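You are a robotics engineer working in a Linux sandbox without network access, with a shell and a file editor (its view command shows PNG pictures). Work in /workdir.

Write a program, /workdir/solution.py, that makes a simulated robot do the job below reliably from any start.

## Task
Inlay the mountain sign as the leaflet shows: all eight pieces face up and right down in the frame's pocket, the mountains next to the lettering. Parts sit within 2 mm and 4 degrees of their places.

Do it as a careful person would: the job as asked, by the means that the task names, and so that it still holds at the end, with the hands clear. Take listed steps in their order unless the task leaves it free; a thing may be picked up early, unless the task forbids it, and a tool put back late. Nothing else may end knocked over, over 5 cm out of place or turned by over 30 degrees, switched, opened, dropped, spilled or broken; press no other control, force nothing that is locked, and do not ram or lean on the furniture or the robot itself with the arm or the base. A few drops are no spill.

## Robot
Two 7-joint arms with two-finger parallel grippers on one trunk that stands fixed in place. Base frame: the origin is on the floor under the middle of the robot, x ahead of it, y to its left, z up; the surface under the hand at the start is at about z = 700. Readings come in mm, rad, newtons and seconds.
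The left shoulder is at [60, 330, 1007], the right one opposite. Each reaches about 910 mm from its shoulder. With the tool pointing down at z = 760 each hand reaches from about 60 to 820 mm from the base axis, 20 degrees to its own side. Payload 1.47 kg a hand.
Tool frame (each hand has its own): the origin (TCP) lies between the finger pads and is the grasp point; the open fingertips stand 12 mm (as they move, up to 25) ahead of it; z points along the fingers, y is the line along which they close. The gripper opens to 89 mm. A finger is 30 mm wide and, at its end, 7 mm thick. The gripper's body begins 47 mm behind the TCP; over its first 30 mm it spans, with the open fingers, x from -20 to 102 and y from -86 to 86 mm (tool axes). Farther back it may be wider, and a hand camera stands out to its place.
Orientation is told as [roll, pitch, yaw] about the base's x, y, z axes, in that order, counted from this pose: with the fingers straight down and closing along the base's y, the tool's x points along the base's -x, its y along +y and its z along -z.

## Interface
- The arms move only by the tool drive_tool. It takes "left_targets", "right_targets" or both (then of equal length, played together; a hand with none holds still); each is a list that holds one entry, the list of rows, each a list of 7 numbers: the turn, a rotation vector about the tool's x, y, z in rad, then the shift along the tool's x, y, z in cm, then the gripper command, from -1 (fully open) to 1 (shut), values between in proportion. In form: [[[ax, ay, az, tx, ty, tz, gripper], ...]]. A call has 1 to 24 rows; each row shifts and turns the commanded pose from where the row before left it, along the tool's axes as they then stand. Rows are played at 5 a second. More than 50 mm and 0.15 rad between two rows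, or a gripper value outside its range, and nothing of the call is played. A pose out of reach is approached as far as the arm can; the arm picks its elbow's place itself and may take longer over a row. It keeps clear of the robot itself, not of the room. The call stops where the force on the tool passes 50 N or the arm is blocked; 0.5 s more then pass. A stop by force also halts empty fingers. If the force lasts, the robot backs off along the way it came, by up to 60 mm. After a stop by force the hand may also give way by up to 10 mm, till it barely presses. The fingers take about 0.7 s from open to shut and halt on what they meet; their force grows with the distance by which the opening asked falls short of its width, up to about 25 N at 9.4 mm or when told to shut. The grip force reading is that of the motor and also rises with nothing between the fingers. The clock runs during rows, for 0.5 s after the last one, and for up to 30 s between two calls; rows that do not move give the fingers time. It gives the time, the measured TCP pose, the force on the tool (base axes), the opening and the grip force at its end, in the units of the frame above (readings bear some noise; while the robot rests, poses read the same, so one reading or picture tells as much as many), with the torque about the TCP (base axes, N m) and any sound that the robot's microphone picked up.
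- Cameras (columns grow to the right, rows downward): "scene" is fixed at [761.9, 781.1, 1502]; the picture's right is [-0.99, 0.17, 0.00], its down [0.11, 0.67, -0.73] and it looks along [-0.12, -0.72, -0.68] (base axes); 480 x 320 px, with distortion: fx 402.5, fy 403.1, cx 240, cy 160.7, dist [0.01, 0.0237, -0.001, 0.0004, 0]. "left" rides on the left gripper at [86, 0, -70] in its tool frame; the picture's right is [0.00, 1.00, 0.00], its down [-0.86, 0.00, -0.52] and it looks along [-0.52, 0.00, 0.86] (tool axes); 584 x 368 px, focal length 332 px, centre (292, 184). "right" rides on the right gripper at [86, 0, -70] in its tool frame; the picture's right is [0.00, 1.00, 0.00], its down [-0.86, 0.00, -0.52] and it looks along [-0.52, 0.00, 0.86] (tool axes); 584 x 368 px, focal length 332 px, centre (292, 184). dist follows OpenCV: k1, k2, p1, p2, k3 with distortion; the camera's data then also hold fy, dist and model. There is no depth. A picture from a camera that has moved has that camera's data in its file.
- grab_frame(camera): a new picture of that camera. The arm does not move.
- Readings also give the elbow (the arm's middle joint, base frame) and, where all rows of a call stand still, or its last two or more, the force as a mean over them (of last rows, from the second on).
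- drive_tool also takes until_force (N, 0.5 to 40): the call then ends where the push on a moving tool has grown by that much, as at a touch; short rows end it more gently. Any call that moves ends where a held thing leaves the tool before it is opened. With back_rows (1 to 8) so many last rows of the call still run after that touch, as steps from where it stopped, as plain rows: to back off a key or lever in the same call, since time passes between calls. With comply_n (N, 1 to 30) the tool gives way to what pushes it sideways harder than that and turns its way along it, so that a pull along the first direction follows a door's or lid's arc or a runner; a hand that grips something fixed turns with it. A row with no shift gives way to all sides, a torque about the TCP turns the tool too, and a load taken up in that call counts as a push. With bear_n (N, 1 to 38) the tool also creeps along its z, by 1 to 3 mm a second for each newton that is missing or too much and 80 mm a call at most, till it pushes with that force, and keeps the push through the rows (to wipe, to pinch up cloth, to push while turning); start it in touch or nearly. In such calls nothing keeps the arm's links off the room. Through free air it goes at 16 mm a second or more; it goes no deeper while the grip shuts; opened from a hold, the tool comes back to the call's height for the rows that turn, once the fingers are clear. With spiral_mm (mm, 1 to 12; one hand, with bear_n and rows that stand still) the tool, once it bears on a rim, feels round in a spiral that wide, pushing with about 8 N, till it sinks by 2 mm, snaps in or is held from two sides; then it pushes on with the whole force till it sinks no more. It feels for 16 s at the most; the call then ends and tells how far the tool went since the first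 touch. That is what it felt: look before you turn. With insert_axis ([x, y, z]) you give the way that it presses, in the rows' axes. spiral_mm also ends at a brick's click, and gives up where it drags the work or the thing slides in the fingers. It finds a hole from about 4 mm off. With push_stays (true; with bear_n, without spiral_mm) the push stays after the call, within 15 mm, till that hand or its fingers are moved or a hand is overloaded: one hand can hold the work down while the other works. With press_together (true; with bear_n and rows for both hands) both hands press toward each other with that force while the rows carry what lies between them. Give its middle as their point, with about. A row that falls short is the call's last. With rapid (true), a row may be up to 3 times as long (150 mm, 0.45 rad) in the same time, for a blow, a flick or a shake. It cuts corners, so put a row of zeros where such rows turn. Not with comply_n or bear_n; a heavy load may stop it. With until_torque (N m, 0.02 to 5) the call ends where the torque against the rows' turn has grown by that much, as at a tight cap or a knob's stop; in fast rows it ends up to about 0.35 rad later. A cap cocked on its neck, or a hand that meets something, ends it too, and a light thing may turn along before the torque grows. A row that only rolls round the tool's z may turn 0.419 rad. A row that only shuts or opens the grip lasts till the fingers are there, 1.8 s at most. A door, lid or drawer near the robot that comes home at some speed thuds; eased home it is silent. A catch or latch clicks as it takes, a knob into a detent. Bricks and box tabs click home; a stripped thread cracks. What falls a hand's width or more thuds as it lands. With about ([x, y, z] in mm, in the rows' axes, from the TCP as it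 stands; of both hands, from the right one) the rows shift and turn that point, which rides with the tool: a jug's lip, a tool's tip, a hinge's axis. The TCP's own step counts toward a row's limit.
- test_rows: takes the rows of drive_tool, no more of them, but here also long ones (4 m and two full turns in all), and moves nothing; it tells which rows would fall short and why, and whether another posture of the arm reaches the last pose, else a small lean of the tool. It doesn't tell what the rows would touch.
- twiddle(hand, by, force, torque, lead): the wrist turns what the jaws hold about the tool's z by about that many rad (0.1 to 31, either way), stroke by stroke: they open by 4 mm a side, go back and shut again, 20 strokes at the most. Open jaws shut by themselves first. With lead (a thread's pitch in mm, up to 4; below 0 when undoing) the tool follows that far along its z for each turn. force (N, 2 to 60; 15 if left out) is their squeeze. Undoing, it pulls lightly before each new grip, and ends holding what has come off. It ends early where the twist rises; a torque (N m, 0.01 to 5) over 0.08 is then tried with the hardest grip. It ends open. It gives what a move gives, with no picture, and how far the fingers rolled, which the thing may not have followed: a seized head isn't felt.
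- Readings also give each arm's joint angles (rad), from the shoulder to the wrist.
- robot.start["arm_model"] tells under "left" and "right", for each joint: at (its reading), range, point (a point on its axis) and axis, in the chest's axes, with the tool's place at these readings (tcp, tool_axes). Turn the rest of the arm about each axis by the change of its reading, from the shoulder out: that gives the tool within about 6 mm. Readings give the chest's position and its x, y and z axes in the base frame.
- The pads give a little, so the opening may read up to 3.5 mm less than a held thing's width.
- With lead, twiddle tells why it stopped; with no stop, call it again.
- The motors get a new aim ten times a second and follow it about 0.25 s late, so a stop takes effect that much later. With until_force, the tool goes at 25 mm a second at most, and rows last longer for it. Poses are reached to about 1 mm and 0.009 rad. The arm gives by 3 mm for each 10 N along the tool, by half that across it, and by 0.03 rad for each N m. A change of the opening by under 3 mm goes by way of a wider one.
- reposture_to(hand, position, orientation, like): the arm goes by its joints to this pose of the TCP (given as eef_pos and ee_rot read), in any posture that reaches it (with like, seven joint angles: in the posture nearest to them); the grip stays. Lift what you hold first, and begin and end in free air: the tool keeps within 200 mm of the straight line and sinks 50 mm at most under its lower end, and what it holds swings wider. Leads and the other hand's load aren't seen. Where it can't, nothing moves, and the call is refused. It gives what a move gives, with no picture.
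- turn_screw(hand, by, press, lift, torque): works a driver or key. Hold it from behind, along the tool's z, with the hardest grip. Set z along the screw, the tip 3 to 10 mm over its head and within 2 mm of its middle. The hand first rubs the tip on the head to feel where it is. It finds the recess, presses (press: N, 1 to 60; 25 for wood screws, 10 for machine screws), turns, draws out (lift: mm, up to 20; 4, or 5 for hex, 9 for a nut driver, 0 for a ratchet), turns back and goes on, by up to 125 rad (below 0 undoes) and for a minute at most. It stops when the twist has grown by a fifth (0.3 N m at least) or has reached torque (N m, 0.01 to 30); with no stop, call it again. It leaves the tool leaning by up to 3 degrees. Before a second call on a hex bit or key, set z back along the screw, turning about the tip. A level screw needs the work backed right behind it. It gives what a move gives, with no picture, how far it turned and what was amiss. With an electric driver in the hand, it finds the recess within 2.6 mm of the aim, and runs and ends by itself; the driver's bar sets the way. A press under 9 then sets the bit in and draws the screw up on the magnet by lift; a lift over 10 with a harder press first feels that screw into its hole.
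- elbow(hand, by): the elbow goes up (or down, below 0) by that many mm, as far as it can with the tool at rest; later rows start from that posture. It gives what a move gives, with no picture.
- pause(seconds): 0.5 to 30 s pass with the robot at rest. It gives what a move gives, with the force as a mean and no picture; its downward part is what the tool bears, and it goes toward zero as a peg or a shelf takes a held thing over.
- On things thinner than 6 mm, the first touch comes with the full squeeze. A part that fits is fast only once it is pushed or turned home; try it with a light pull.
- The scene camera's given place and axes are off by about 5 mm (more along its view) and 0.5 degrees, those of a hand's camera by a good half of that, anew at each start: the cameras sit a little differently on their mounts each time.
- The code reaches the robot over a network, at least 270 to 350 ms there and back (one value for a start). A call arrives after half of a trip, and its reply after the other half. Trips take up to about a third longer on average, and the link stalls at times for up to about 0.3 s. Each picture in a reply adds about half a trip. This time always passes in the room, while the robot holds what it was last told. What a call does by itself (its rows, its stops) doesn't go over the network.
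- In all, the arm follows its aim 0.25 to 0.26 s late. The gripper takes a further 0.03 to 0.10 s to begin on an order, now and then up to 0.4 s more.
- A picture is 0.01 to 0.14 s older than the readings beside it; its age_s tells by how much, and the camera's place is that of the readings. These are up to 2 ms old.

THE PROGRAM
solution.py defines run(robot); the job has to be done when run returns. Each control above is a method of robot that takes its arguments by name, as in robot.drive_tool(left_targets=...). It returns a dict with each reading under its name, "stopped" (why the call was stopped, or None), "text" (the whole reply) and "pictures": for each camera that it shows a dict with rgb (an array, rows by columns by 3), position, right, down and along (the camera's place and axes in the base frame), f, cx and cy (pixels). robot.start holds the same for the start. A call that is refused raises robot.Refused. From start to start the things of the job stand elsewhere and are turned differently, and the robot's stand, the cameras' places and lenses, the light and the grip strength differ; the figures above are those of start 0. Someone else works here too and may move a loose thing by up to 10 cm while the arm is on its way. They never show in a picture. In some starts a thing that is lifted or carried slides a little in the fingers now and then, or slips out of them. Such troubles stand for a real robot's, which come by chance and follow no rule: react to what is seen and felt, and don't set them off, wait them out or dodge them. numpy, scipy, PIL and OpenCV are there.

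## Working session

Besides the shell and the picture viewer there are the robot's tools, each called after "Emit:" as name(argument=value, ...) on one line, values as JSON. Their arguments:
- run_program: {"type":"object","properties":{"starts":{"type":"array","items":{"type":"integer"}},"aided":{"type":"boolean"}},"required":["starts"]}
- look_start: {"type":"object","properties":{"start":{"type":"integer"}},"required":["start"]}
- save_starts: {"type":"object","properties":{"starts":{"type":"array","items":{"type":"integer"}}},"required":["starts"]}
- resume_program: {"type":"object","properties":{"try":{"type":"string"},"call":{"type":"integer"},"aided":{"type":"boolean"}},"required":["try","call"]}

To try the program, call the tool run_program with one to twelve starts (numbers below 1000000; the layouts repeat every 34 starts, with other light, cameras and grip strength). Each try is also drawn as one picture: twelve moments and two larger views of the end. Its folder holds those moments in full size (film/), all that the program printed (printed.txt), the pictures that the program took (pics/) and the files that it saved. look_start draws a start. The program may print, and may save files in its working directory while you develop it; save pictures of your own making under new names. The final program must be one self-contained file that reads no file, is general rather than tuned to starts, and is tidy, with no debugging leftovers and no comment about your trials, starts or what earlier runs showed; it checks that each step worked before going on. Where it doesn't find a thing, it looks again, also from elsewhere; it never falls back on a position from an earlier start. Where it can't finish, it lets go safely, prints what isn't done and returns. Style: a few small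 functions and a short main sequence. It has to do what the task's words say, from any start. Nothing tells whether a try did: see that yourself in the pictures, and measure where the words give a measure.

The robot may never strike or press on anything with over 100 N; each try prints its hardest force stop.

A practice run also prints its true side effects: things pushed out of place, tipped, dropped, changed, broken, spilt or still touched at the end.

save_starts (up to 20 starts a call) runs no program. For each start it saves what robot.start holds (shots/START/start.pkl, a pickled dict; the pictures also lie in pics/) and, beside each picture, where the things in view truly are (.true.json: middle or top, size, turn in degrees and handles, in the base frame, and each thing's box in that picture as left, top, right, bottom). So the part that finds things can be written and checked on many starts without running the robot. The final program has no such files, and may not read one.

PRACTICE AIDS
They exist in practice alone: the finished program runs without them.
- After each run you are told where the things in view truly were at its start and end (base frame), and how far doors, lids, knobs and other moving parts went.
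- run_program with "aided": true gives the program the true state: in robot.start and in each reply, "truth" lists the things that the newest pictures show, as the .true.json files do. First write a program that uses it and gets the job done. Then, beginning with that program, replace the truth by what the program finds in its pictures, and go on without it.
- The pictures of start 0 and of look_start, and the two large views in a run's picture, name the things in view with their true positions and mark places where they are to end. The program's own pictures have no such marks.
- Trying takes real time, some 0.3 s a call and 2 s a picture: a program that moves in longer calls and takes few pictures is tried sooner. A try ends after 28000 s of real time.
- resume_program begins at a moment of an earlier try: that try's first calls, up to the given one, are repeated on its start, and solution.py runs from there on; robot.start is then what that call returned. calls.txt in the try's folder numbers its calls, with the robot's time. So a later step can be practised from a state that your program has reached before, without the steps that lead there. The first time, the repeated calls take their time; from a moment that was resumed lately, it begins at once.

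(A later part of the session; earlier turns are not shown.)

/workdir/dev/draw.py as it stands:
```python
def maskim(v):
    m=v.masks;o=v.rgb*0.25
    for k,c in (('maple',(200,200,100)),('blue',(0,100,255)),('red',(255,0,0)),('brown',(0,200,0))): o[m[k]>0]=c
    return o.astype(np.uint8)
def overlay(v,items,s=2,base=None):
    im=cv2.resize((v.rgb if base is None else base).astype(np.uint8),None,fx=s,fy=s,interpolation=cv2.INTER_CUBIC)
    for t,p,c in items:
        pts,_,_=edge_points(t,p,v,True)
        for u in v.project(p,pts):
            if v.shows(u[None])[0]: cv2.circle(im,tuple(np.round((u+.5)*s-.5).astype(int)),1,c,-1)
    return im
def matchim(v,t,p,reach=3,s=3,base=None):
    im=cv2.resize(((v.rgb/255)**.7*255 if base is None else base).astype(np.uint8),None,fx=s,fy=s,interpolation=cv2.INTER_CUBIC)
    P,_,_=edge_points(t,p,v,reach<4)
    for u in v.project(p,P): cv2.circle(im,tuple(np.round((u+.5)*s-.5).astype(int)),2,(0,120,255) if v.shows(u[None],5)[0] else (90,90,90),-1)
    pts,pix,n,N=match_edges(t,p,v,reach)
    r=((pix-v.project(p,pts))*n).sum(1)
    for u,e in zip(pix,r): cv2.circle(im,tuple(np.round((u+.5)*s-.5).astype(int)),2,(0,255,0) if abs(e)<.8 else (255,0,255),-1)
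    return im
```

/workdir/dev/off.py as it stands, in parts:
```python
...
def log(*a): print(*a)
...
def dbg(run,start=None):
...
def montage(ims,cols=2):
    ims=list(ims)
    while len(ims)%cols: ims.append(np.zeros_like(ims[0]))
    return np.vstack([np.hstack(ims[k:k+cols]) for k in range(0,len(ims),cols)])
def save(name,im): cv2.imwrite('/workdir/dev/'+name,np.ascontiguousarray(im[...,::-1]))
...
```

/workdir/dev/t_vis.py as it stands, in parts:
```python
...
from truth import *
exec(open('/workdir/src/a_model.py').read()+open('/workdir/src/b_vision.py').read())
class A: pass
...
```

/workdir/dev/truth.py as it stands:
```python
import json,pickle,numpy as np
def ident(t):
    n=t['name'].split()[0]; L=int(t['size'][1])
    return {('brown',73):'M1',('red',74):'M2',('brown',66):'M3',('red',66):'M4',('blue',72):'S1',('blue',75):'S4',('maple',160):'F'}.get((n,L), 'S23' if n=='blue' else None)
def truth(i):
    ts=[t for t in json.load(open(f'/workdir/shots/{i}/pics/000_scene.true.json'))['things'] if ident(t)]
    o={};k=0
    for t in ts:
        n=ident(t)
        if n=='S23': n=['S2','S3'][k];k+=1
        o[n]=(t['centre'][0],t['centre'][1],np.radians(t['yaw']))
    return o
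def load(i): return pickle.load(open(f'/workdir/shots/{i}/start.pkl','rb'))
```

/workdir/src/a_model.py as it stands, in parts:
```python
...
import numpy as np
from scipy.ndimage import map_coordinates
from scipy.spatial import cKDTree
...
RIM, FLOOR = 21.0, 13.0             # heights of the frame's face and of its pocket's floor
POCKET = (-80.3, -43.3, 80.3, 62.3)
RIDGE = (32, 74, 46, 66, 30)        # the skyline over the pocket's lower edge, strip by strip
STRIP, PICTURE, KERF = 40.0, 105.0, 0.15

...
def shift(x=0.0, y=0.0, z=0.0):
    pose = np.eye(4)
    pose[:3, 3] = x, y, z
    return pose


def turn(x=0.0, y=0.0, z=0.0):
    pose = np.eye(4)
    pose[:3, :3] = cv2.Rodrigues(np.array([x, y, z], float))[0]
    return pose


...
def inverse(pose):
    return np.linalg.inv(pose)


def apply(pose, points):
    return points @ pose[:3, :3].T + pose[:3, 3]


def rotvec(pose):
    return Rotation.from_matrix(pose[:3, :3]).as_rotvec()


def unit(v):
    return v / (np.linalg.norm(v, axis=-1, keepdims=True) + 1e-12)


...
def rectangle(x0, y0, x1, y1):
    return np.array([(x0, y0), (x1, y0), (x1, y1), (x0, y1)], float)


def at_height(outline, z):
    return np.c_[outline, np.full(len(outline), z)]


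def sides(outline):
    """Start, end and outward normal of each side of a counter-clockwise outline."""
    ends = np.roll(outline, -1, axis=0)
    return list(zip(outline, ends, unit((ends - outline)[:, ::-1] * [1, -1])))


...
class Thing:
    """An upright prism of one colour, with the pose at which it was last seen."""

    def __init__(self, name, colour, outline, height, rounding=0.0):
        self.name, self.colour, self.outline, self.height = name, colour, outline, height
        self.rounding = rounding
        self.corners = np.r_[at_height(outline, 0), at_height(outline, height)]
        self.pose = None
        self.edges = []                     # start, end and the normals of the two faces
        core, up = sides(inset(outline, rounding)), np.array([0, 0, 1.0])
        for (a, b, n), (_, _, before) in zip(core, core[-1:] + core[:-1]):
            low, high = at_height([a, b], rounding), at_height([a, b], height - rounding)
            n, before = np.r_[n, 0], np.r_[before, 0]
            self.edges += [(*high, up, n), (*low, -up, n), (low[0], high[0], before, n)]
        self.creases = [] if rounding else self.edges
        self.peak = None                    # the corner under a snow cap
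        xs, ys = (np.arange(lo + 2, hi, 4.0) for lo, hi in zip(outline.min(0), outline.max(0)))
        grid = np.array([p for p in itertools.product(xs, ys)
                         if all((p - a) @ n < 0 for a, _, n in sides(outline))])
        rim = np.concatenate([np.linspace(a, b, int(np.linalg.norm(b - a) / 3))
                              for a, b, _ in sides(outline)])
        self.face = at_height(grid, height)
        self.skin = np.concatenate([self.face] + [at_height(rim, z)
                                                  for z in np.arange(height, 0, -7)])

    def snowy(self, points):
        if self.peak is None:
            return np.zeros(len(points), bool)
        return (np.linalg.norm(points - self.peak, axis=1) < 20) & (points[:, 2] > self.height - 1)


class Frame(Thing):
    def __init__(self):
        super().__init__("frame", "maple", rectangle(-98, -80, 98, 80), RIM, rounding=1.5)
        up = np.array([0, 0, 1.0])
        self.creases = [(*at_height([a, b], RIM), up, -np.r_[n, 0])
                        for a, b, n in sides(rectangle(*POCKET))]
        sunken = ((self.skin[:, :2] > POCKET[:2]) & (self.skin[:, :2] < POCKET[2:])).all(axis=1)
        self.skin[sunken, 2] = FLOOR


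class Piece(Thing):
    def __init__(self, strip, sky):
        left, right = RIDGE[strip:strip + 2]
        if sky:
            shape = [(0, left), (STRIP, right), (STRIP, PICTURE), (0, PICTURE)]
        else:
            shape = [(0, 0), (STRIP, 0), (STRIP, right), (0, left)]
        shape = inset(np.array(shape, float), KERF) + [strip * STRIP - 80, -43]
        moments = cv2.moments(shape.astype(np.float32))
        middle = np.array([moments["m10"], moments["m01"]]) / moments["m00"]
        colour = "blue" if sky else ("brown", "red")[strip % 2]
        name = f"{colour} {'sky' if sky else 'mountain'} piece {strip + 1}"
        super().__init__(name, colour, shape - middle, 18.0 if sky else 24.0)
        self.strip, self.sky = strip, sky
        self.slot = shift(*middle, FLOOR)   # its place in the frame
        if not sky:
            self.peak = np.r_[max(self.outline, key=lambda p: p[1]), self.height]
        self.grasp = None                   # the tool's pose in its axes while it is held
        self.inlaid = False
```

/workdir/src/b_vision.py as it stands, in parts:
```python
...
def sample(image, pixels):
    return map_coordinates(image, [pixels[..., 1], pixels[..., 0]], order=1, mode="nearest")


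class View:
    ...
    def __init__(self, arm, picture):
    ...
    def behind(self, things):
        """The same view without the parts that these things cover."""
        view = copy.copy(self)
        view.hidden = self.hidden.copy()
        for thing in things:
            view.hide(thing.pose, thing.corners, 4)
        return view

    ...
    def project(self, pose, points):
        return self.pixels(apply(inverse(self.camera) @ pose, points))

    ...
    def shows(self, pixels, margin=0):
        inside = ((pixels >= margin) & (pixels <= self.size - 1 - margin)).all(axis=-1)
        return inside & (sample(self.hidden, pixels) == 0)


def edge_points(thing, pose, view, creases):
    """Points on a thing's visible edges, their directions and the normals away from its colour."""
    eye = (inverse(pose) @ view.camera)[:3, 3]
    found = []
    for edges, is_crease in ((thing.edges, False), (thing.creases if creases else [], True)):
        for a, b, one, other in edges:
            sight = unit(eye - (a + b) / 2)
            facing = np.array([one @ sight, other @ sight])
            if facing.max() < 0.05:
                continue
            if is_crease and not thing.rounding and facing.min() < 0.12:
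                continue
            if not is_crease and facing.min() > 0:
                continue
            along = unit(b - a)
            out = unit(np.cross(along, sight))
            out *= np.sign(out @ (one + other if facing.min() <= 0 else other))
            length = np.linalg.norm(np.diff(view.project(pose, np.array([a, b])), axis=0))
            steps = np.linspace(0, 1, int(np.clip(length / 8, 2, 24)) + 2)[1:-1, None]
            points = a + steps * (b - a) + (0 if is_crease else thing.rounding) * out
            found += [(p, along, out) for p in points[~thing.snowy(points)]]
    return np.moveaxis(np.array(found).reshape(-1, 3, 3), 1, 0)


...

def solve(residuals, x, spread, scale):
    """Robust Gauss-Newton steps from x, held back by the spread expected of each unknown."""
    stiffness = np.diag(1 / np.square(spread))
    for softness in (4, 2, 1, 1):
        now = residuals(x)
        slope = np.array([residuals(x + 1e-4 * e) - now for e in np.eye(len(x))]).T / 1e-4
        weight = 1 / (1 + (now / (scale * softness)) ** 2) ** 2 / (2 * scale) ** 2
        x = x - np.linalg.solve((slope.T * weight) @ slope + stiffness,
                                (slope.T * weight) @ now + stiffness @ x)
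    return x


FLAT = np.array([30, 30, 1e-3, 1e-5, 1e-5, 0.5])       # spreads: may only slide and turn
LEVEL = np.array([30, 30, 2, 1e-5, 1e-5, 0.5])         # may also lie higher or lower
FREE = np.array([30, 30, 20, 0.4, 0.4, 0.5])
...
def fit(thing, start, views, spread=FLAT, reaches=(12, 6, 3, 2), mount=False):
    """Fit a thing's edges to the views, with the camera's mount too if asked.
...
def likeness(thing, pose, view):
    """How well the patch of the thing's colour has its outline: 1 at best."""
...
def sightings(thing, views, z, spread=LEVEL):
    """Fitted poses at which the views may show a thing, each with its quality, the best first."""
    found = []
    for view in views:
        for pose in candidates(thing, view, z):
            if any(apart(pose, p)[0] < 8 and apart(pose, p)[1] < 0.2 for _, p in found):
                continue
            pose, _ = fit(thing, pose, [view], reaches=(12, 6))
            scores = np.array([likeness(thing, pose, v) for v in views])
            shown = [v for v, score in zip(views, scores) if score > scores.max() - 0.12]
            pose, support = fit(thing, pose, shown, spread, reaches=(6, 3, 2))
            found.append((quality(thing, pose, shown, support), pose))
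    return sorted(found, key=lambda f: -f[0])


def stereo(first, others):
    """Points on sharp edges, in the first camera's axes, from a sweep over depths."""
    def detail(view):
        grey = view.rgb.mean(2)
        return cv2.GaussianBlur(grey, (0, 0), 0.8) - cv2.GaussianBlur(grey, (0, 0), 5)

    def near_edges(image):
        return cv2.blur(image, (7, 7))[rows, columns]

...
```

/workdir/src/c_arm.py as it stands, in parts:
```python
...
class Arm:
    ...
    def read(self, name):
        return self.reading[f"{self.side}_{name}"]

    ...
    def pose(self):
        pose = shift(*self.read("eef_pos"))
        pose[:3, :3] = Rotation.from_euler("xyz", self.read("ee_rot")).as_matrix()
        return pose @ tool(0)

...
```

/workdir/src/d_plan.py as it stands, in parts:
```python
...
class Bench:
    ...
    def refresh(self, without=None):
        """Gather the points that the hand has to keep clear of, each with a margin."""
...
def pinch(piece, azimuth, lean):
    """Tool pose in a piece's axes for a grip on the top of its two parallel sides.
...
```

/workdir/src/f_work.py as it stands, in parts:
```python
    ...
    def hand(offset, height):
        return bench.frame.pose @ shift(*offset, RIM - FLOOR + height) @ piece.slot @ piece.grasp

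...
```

View /workdir/dev/a.png

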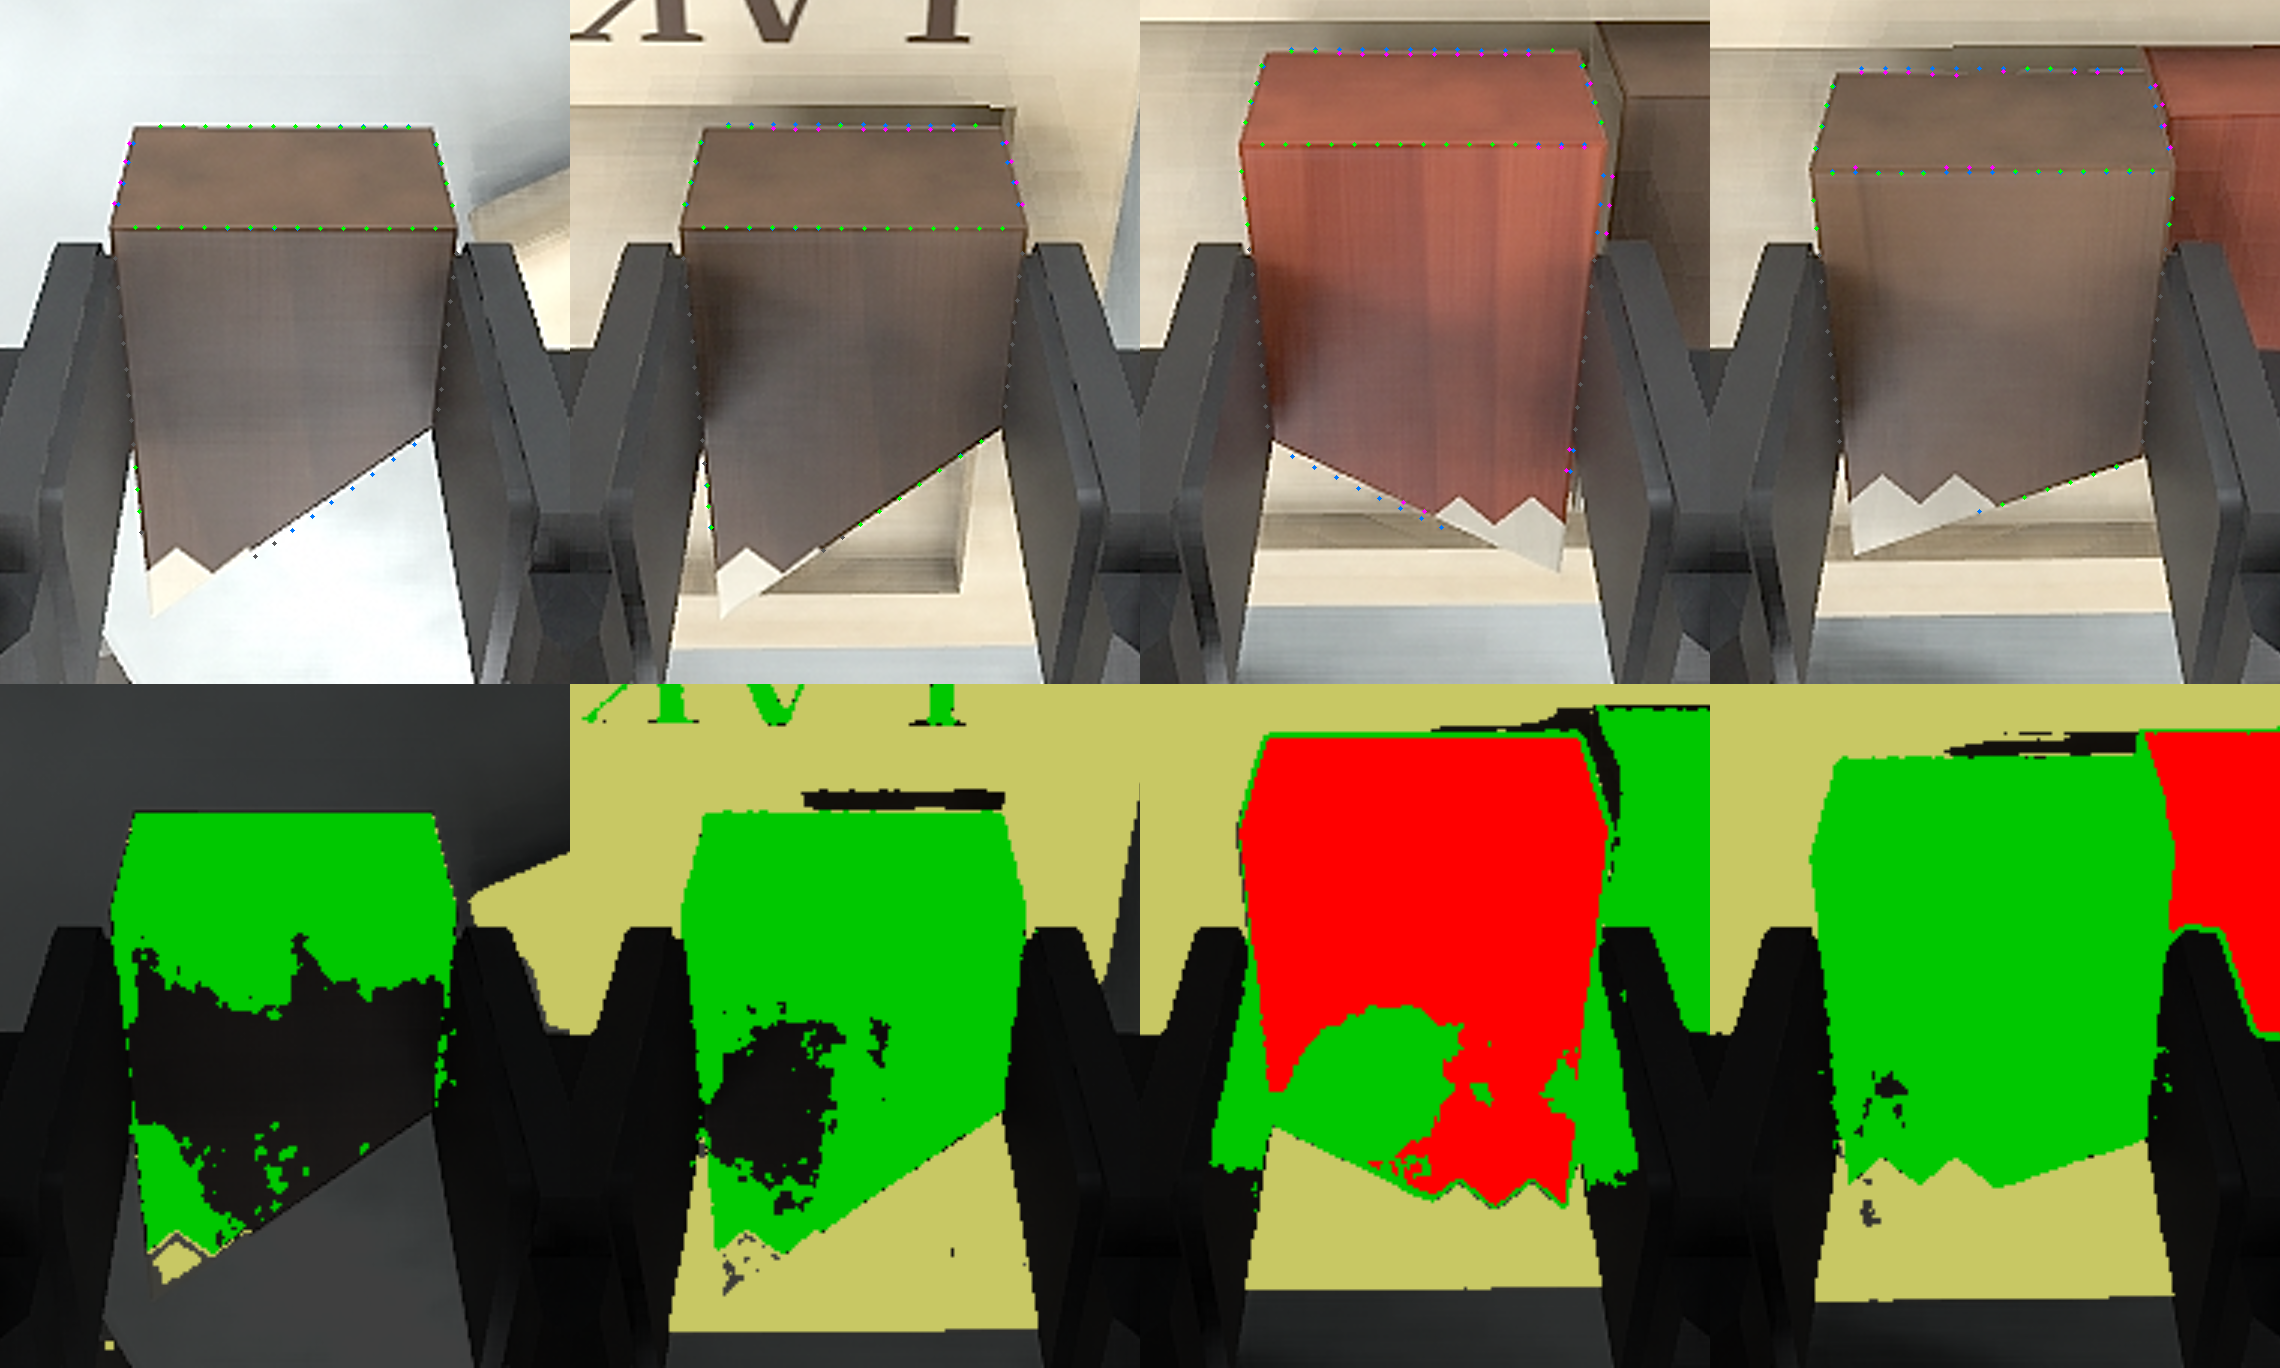

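```bash
cd /workdir; python3 - <<'E'
s=open('src/a_model.py').read()
s=s.replace("def __init__(self, name, colour, outline, height, rounding=0.0):","def __init__(self, name, colour, outline, height, rounding):")
s=s.replace("        self.creases = [] if rounding else self.edges\n","        self.lips = []                      # the sharp edges round a pocket\n")
s=s.replace("""        self.creases = [(*at_height([a, b], RIM), up, -np.r_[n, 0])
                        for a, b, n in sides(rectangle(*POCKET))]""","""        self.lips = [(*at_height([a, b], RIM), up, -np.r_[n, 0])
                     for a, b, n in sides(rectangle(*POCKET))]""")
s=s.replace("18.0 if sky else 24.0)","18.0 if sky else 24.0, BEVEL)")
s=s.replace("STRIP, PICTURE, KERF = 40.0, 105.0, 0.15","STRIP, PICTURE, KERF, BEVEL = 40.0, 105.0, 0.15, 0.6")
open('src/a_model.py','w').write(s)
s=open('src/b_vision.py').read()
old=s[s.index("def edge_points("):s.index("def solve(")]
new='''def edge_points(thing, pose, view, inner):
    """Points on a thing's outline in a view, and on its inner edges if asked.

    Returns them with their edges' directions and the normals away from the thing's colour.
    """
    eye = (inverse(pose) @ view.camera)[:3, 3]
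    found = []
    for edges, is_lip in ((thing.edges, False), (thing.lips if inner else [], True)):
        for a, b, one, other in edges:
            sight, along = unit(eye - (a + b) / 2), unit(b - a)
            least, most = sorted([one @ sight, other @ sight])
            out = unit(np.cross(along, sight))
            out *= np.sign(out @ (one + other if least <= 0 else other))
            if most < 0.05:
                continue
            if is_lip:
                offset = 0
            elif least <= 0:
                offset = thing.rounding * out
            elif inner and least > 0.12 and not thing.lips:
                offset = thing.rounding * unit(one + other)
            else:
                continue
            length = np.linalg.norm(np.diff(view.project(pose, np.array([a, b])), axis=0))
            steps = np.linspace(0, 1, int(np.clip(length / 8, 2, 24)) + 2)[1:-1, None]
            points = a + steps * (b - a) + offset
            found += [(p, along, out) for p in points[~thing.snowy(points)]]
    found = np.array(found).reshape(-1, 3, 3)
    return np.moveaxis(found[view.shows(view.project(pose, found[:, 0]), 5)], 1, 0)


def match_edges(thing, pose, view, reach):
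    """Look across each edge for its place in the picture: by colour if far, by contrast if near.

    Returns the matched points, their pixels and normals, and how many points were looked for.
    """
    near = reach < 5
    points, along, out = edge_points(thing, pose, view, near)
    pixels = view.project(pose, points)
    tangent = unit(view.project(pose, points + along) - pixels)
    normal = tangent[:, ::-1] * [1, -1]
    normal *= np.sign(((view.project(pose, points + out) - pixels) * normal).sum(1))[:, None]
    offsets = np.arange(-reach - 3, reach + 3.1, 0.5)
    grid = (pixels[:, None, None] + offsets[:, None, None] * normal[:, None, None]
            + np.arange(-3, 4, 1.5)[:, None] * tangent[:, None, None])
    if near:
        rgb = np.stack([sample(view.rgb[..., c], grid).mean(2) for c in range(3)], axis=-1)
        energy = gaussian_filter1d(np.square(np.gradient(rgb, axis=1)).sum(2), 1.6, axis=1)
        strength = np.sqrt(energy[:, 6:-6]) / 2
    else:
        own = sample(view.masks[thing.colour], grid).mean(2)
        strength = own[:, 3:-9] + own[:, 1:-11] - own[:, 9:-3] - own[:, 11:-1]
    offsets, index = offsets[6:-6], np.arange(len(points))
    best = (strength * (1 - 0.3 * (offsets / reach) ** 2)).argmax(1).clip(1, len(offsets) - 2)
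    low, peak, high = (strength[index, best + k] for k in (-1, 0, 1))
    fine = (0.5 * (low - high) / np.minimum(low - 2 * peak + high, -1e-6)).clip(-1, 1)
    matched = pixels + normal * (offsets[best] + 0.5 * fine)[:, None]
    return points[peak > 1], matched[peak > 1], normal[peak > 1], len(points)


'''
s=s.replace(old,new)
open('src/b_vision.py','w').write(s)
s=open('src/a_model.py').read().replace("import map_coordinates","import gaussian_filter1d, map_coordinates");open('src/a_model.py','w').write(s)
E
cat > dev/t3.py <<'E'
exec(open('/workdir/dev/off.py').read())
b,V,d=dbg('008')
arm=b.arms[1];by={v.n:v for v in V}
F0=shift(588.3,-118.6,699.7)@turn(z=np.radians(-120.7))
cal=[by[n] for n in (18,20,22,25,27,29,32,35,38)]
def rms(t,p,vs):
    r=np.concatenate([((m[1]-v.project(p,m[0]))*m[2]).sum(1) for v in vs for m in [match_edges(t,p,v,2)]]);return np.mean(np.minimum(np.abs(r),.8))
for rd in (0.01,1,1.5,2,2.5,3):
    f=Frame();l=f.lips;Thing.__init__(f,'frame','maple',f.outline,RIM,rd);f.lips=l
    p,s=fit(f,F0,cal,LEVEL,(16,8,4,3,2,2),mount=True);print(rd,p[:3,3],(inverse(arm.given_mount)@arm.mount)[:3,3],round(s,3),round(rms(f,p,cal),3))
p,s=fit(b.frame,F0@shift(z=-.85),cal,FLAT,(16,8,4,3,2,2),mount=True);print(p[:3,3],(inverse(arm.given_mount)@arm.mount)[:3,3],s,rms(b.frame,p,cal))
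for KERF,BEVEL in itertools.product((0,.15,.3),(.01,.4,.7,1.)):
    o=[]
    for k,ns in ((0,(62,64,67)),(1,(85,87,90,97)),(2,(129,131,138))):
        t=Piece(k,False);g=pinch(t,np.pi/2,0);E=[]
        for n in ns:
            v=by[n];p0=v.hand@inverse(g)
            p,s=fit(t,p0,[v],np.array([1,2,2,.03,.003,.003]),(4,3,2))
            e=inverse(p0)@p;E.append([*e[:3,3],np.degrees(rotvec(e))[0],rms(t,p,[v])])
        o.append(f"{np.mean(E,0)} {np.std(E,0)[2]:.2f}")
    print(KERF,BEVEL,*o)
E
python3 dev/t3.py
```

```text
0.01 [ 588.38 -118.54  699.6 ] [-1.07 -0.03 -1.7 ] 0.829 0.326
1 [ 588.32 -118.6   699.67] [-0.96 -0.05 -1.16] 0.883 0.266
1.5 [ 588.3  -118.62  699.69] [-0.94 -0.03 -0.93] 0.907 0.242
2 [ 588.27 -118.63  699.75] [-0.94 -0.03 -0.74] 0.924 0.237
2.5 [ 588.25 -118.63  699.91] [-0.93 -0.02 -0.62] 0.951 0.245
3 [ 588.21 -118.63  700.  ] [-0.94 -0.02 -0.42] 0.953 0.262
[ 588.39 -118.59  698.85] [-0.82 -0.38 -0.15] 0.9012464046021093 0.25183971746322953
0 0.01 [ 0.49  0.42 -2.41  1.23  0.25] 0.03 [ 0.32  0.13 -1.48  0.12  0.3 ] 0.14 [ 0.51  1.16 -1.17 -0.02  0.35] 0.13
0 0.4 [ 0.43 -0.01 -1.95  1.15  0.24] 0.03 [ 0.31  0.3  -1.38  0.49  0.35] 0.25 [ 0.5   0.77 -0.68 -0.03  0.34] 0.11
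0 0.7 [ 0.29 -0.38 -1.6   1.05  0.25] 0.06 [ 0.37  0.68 -1.54  0.88  0.31] 0.20 [ 0.5   0.5  -0.32 -0.02  0.32] 0.13
0 1.0 [ 0.23 -0.73 -1.22  0.99  0.25] 0.06 [ 0.22  0.48 -1.16  0.99  0.29] 0.21 [ 0.49  0.22  0.04 -0.01  0.31] 0.10
0.15 0.01 [ 0.56  0.03 -1.95  1.44  0.24] 0.03 [ 0.25 -0.19 -1.09  0.26  0.34] 0.32 [ 0.55  0.84 -0.79  0.09  0.36] 0.16
0.15 0.4 [ 0.45 -0.42 -1.51  1.32  0.24] 0.01 [ 0.25  0.22 -1.19  0.76  0.31] 0.28 [ 0.53  0.49 -0.34  0.09  0.34] 0.16
0.15 0.7 [ 0.32 -0.74 -1.2   1.25  0.25] 0.05 [ 0.07  0.52 -1.18  1.22  0.28] 0.18 [0.51 0.18 0.04 0.08 0.33] 0.15
0.15 1.0 [ 0.29 -1.1  -0.78  1.21  0.25] 0.07 [ 0.11  0.23 -0.81  1.19  0.28] 0.20 [ 0.49 -0.09  0.4   0.09  0.33] 0.11
0.3 0.01 [ 0.58 -0.38 -1.51  1.61  0.24] 0.04 [-0.2   0.81 -1.57  1.41  0.3 ] 0.05 [ 0.64  0.6  -0.49  0.26  0.35] 0.12
0.3 0.4 [ 0.45 -0.79 -1.13  1.5   0.25] 0.03 [-0.17  0.45 -1.06  1.41  0.29] 0.09 [ 0.46  0.25 -0.09  0.22  0.34] 0.15
0.3 0.7 [ 0.34 -1.11 -0.79  1.44  0.24] 0.06 [-0.03  0.22 -0.79  1.38  0.27] 0.22 [ 0.45 -0.05  0.29  0.21  0.34] 0.09
0.3 1.0 [ 0.32 -1.49 -0.36  1.4   0.25] 0.09 [ 0.01 -0.08 -0.42  1.34  0.27] 0.22 [ 0.43 -0.34  0.67  0.21  0.34] 0.06
```

```bash
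cd /workdir; python3 - <<'E'
s=open('src/a_model.py').read()
s=s.replace("0.15, 0.6","0.15, 0.8").replace("RIM, rounding=1.5)","RIM, rounding=2.0)")
open('src/a_model.py','w').write(s)

s=open('src/b_vision.py').read()
s=s.replace("""            scores = np.array([likeness(thing, pose, v) for v in views])
            shown = [v for v, score in zip(views, scores) if score > scores.max() - 0.12]
""","""            shown = [v for v in views if v is view or v.shows(v.project(pose, thing.face)).all()]
""")
s=s.replace("def stereo(first, others):",'''class Evidence:
    """What a view says for or against many poses of a piece at once."""

    def __init__(self, view, piece, others):
        self.view, self.piece = view, piece
        own = view.masks[piece.colour]
        self.own = cv2.morphologyEx(own, cv2.MORPH_CLOSE, np.ones((9, 9), np.uint8))
        self.unexplained = own * (1 - view.behind(others).hidden)
        grey = cv2.GaussianBlur(np.log(view.rgb + 20) * 60 - 150, (0, 0), 0.7).clip(0, 255)
        edges = cv2.Canny(grey.astype(np.uint8), 8, 16, L2gradient=True) > 0
        dx, dy = (cv2.Sobel(grey, -1, *order) for order in ((1, 0), (0, 1)))
        across = np.arctan2(2 * (dx * dy).sum(2), (dx ** 2 - dy ** 2).sum(2))
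        self.distance = np.array([
            cv2.distanceTransform(np.uint8(~edges | (np.cos(across - k * np.pi / 6) < 0.85)), cv2.DIST_L2, 3)
            for k in range(12)])

    def look_up(self, image, pixels, *layer):
        column, row = np.moveaxis(np.round(pixels).clip(0, self.view.size - 1).astype(int), -1, 0)
        return image[(*layer, row, column)]

    def score(self, poses, blur):
        piece, seen = self.piece, inverse(self.view.camera) @ poses

        def project(points):
            moved = np.einsum("nij,pj->npi", seen[:, :3, :3], points) + seen[:, None, :3, 3]
            return self.view.pixels(moved.reshape(-1, 3)).reshape(len(poses), -1, 2)

        a, b, one, other = np.moveaxis(np.array(piece.edges), 1, 0)
        sight = -np.einsum("nji,nj->ni", seen[:, :3, :3], seen[:, :3, 3])[:, None] - a
        facing = ((sight * one).sum(2) > 0) | ((sight * other).sum(2) > 0)
        start, end = project(a), project(b)
        way = end - start
        layer = np.round(np.arctan2(-way[..., 0], way[..., 1]) * 12 / np.pi).astype(int) % 12
        pixels = start + np.linspace(0.1, 0.9, 5)[:, None, None, None] * way
        weight = facing * np.linalg.norm(way, axis=2) * (1 - self.look_up(self.view.hidden, pixels))
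        near = np.exp(-self.look_up(self.distance, pixels, layer) / blur)
        middle = piece.corners.mean(0)
        inner = project(middle + 0.75 * (piece.corners - middle))
        outer = project(middle + 1.3 * (np.r_[piece.corners, (a + b) / 2] - middle))
        return ((near * weight).sum((0, 2)) / (weight.sum((0, 2)) + 1)
                + 0.5 * np.maximum(self.look_up(self.own, inner), self.look_up(self.view.hidden, inner)).mean(1)
                - 0.3 * self.look_up(self.unexplained, outer).mean(1))


def locate(piece, views, others, spot, level):
    """The pose of a piece that lies anyhow near a spot, and how well it fits the views."""
    random, evidence = np.random.default_rng(0), [Evidence(view, piece, others) for view in views]
    grid = np.mgrid[-130:130:4, -130:130:4, 8:58:4].reshape(3, -1).T + [*spot, level]
    votes = [np.where(e.view.shows(pixels), 3 * e.look_up(e.own, pixels) - 2, 0)
             for e in evidence for pixels in [e.view.project(np.eye(4), grid)]]
    grid = grid[np.sum(votes, axis=0) >= 2]
    grid = grid[cKDTree(np.concatenate([apply(t.pose, t.skin) for t in others])).query(grid)[0] > 8]
    for thing in others:
        local = apply(inverse(thing.pose), grid)
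        grid = grid[~np.all([(local[:, :2] - a) @ n < 0 for a, _, n in sides(thing.outline)], axis=0)
                    | (local[:, 2] > (FLOOR if thing.lips else thing.height))]
    if len(grid) < 10:
        return None, 0.0

    def scattered(count, distance, angles):
        poses = np.tile(np.eye(4), (count, 1, 1))
        poses[:, :3, :3] = Rotation.from_rotvec(random.normal(size=(count, 3)) * angles).as_matrix()
        poses[:, :3, 3] = random.normal(size=(count, 3)) * distance
        return poses

    def scores(poses, blur):
        lowest = (poses[:, 2, :3] @ (piece.corners - middle).T).min(1) + poses[:, 2, 3]
        return (np.mean([e.score(poses @ shift(*-middle), blur) for e in evidence], axis=0)
                - np.maximum(level - 1 - lowest, 0) / 30)

    middle, found = np.array([0, 0, piece.height / 2]), []
    for tilt in (0.25, 0.25, 0.25, 3):
        poses = scattered(8000, 0, [0, 0, 9]) @ scattered(8000, 2, [tilt, tilt, 0])
        poses[:, :3, 3] += random.choice(grid, len(poses))
        poses = poses[np.argsort(-scores(poses, 6))[:60]]
        for size in np.geomspace(4, 0.6, 14):
            tried = poses @ scattered(20 * len(poses), size, size / 25).reshape(20, -1, 4, 4)
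            tried[0] = poses
            merit = scores(tried.reshape(-1, 4, 4), 1 + size).reshape(20, -1)
            order = np.argsort(-merit.max(0))[:int(0.85 * len(poses)) + 1]
            poses = tried[merit.argmax(0)[order], order]
        found += [fit(piece, pose @ shift(*-middle), views, FREE, (4, 3, 2)) for pose in poses[:2]]
    return max(found, key=lambda f: f[1] + scores((f[0] @ shift(*middle))[None], 1.5)[0])


def stereo(first, others):''')
open('src/b_vision.py','w').write(s)
E
cat > dev/t3.py <<'E'
exec(open('/workdir/dev/off.py').read())
b,V,d=dbg('008')
arm=b.arms[1];by={v.n:v for v in V}
vs=[by[n] for n in (174,177,180)]
b.frame.pose,s=fit(b.frame,b.frame.pose,vs,LEVEL,(16,8,4,3,2,2),mount=True);print(s)
for k in (0,1,2): b.pieces[k].inlaid=True
b.refresh();it=[]
for k in (0,1,2,3,6,7):
    t=b.pieces[k];t0=time.time()
    p,s=locate(t,vs,[o for o in [b.frame,*b.pieces] if o is not t and o.pose is not None],t.pose[:2,3],b.level)
    if p is None: print(k,None);continue
    e=inverse(t.pose)@p;print(k,e[:3,3],np.degrees(rotvec(e)),s,time.time()-t0);it.append((t,p,(0,255,0)))
save('a.png',montage([overlay(v,it,1) for v in vs]+[np.repeat((Evidence(vs[1],t,[]).distance.min(0)==0)[...,None],3,2).astype(np.uint8)*255],2))
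E
python3 dev/t3.py
```

```text
0.9057017543859649
0 [-1.9   1.97  1.69] [-0.14  7.94 -0.1 ] 0.6041666666666666 4.200578451156616
1 [1.26 0.69 0.23] [-0.11 -0.76  0.24] 0.7692307692307693 4.224184989929199
2 [2.34 1.65 0.68] [ 1.48 -4.02  0.43] 0.6542056074766355 3.495997428894043
3 [ 0.14  0.09 -1.21] [1.1  0.11 0.59] 0.9361702127659575 3.591331958770752
6 [-0.27  0.47 -1.45] [0.9  1.24 0.36] 1.0 3.6131694316864014
7 [ 0.04 -0.64 -1.96] [-1.22 -0.48  0.09] 0.9710144927536232 3.912674903869629
```

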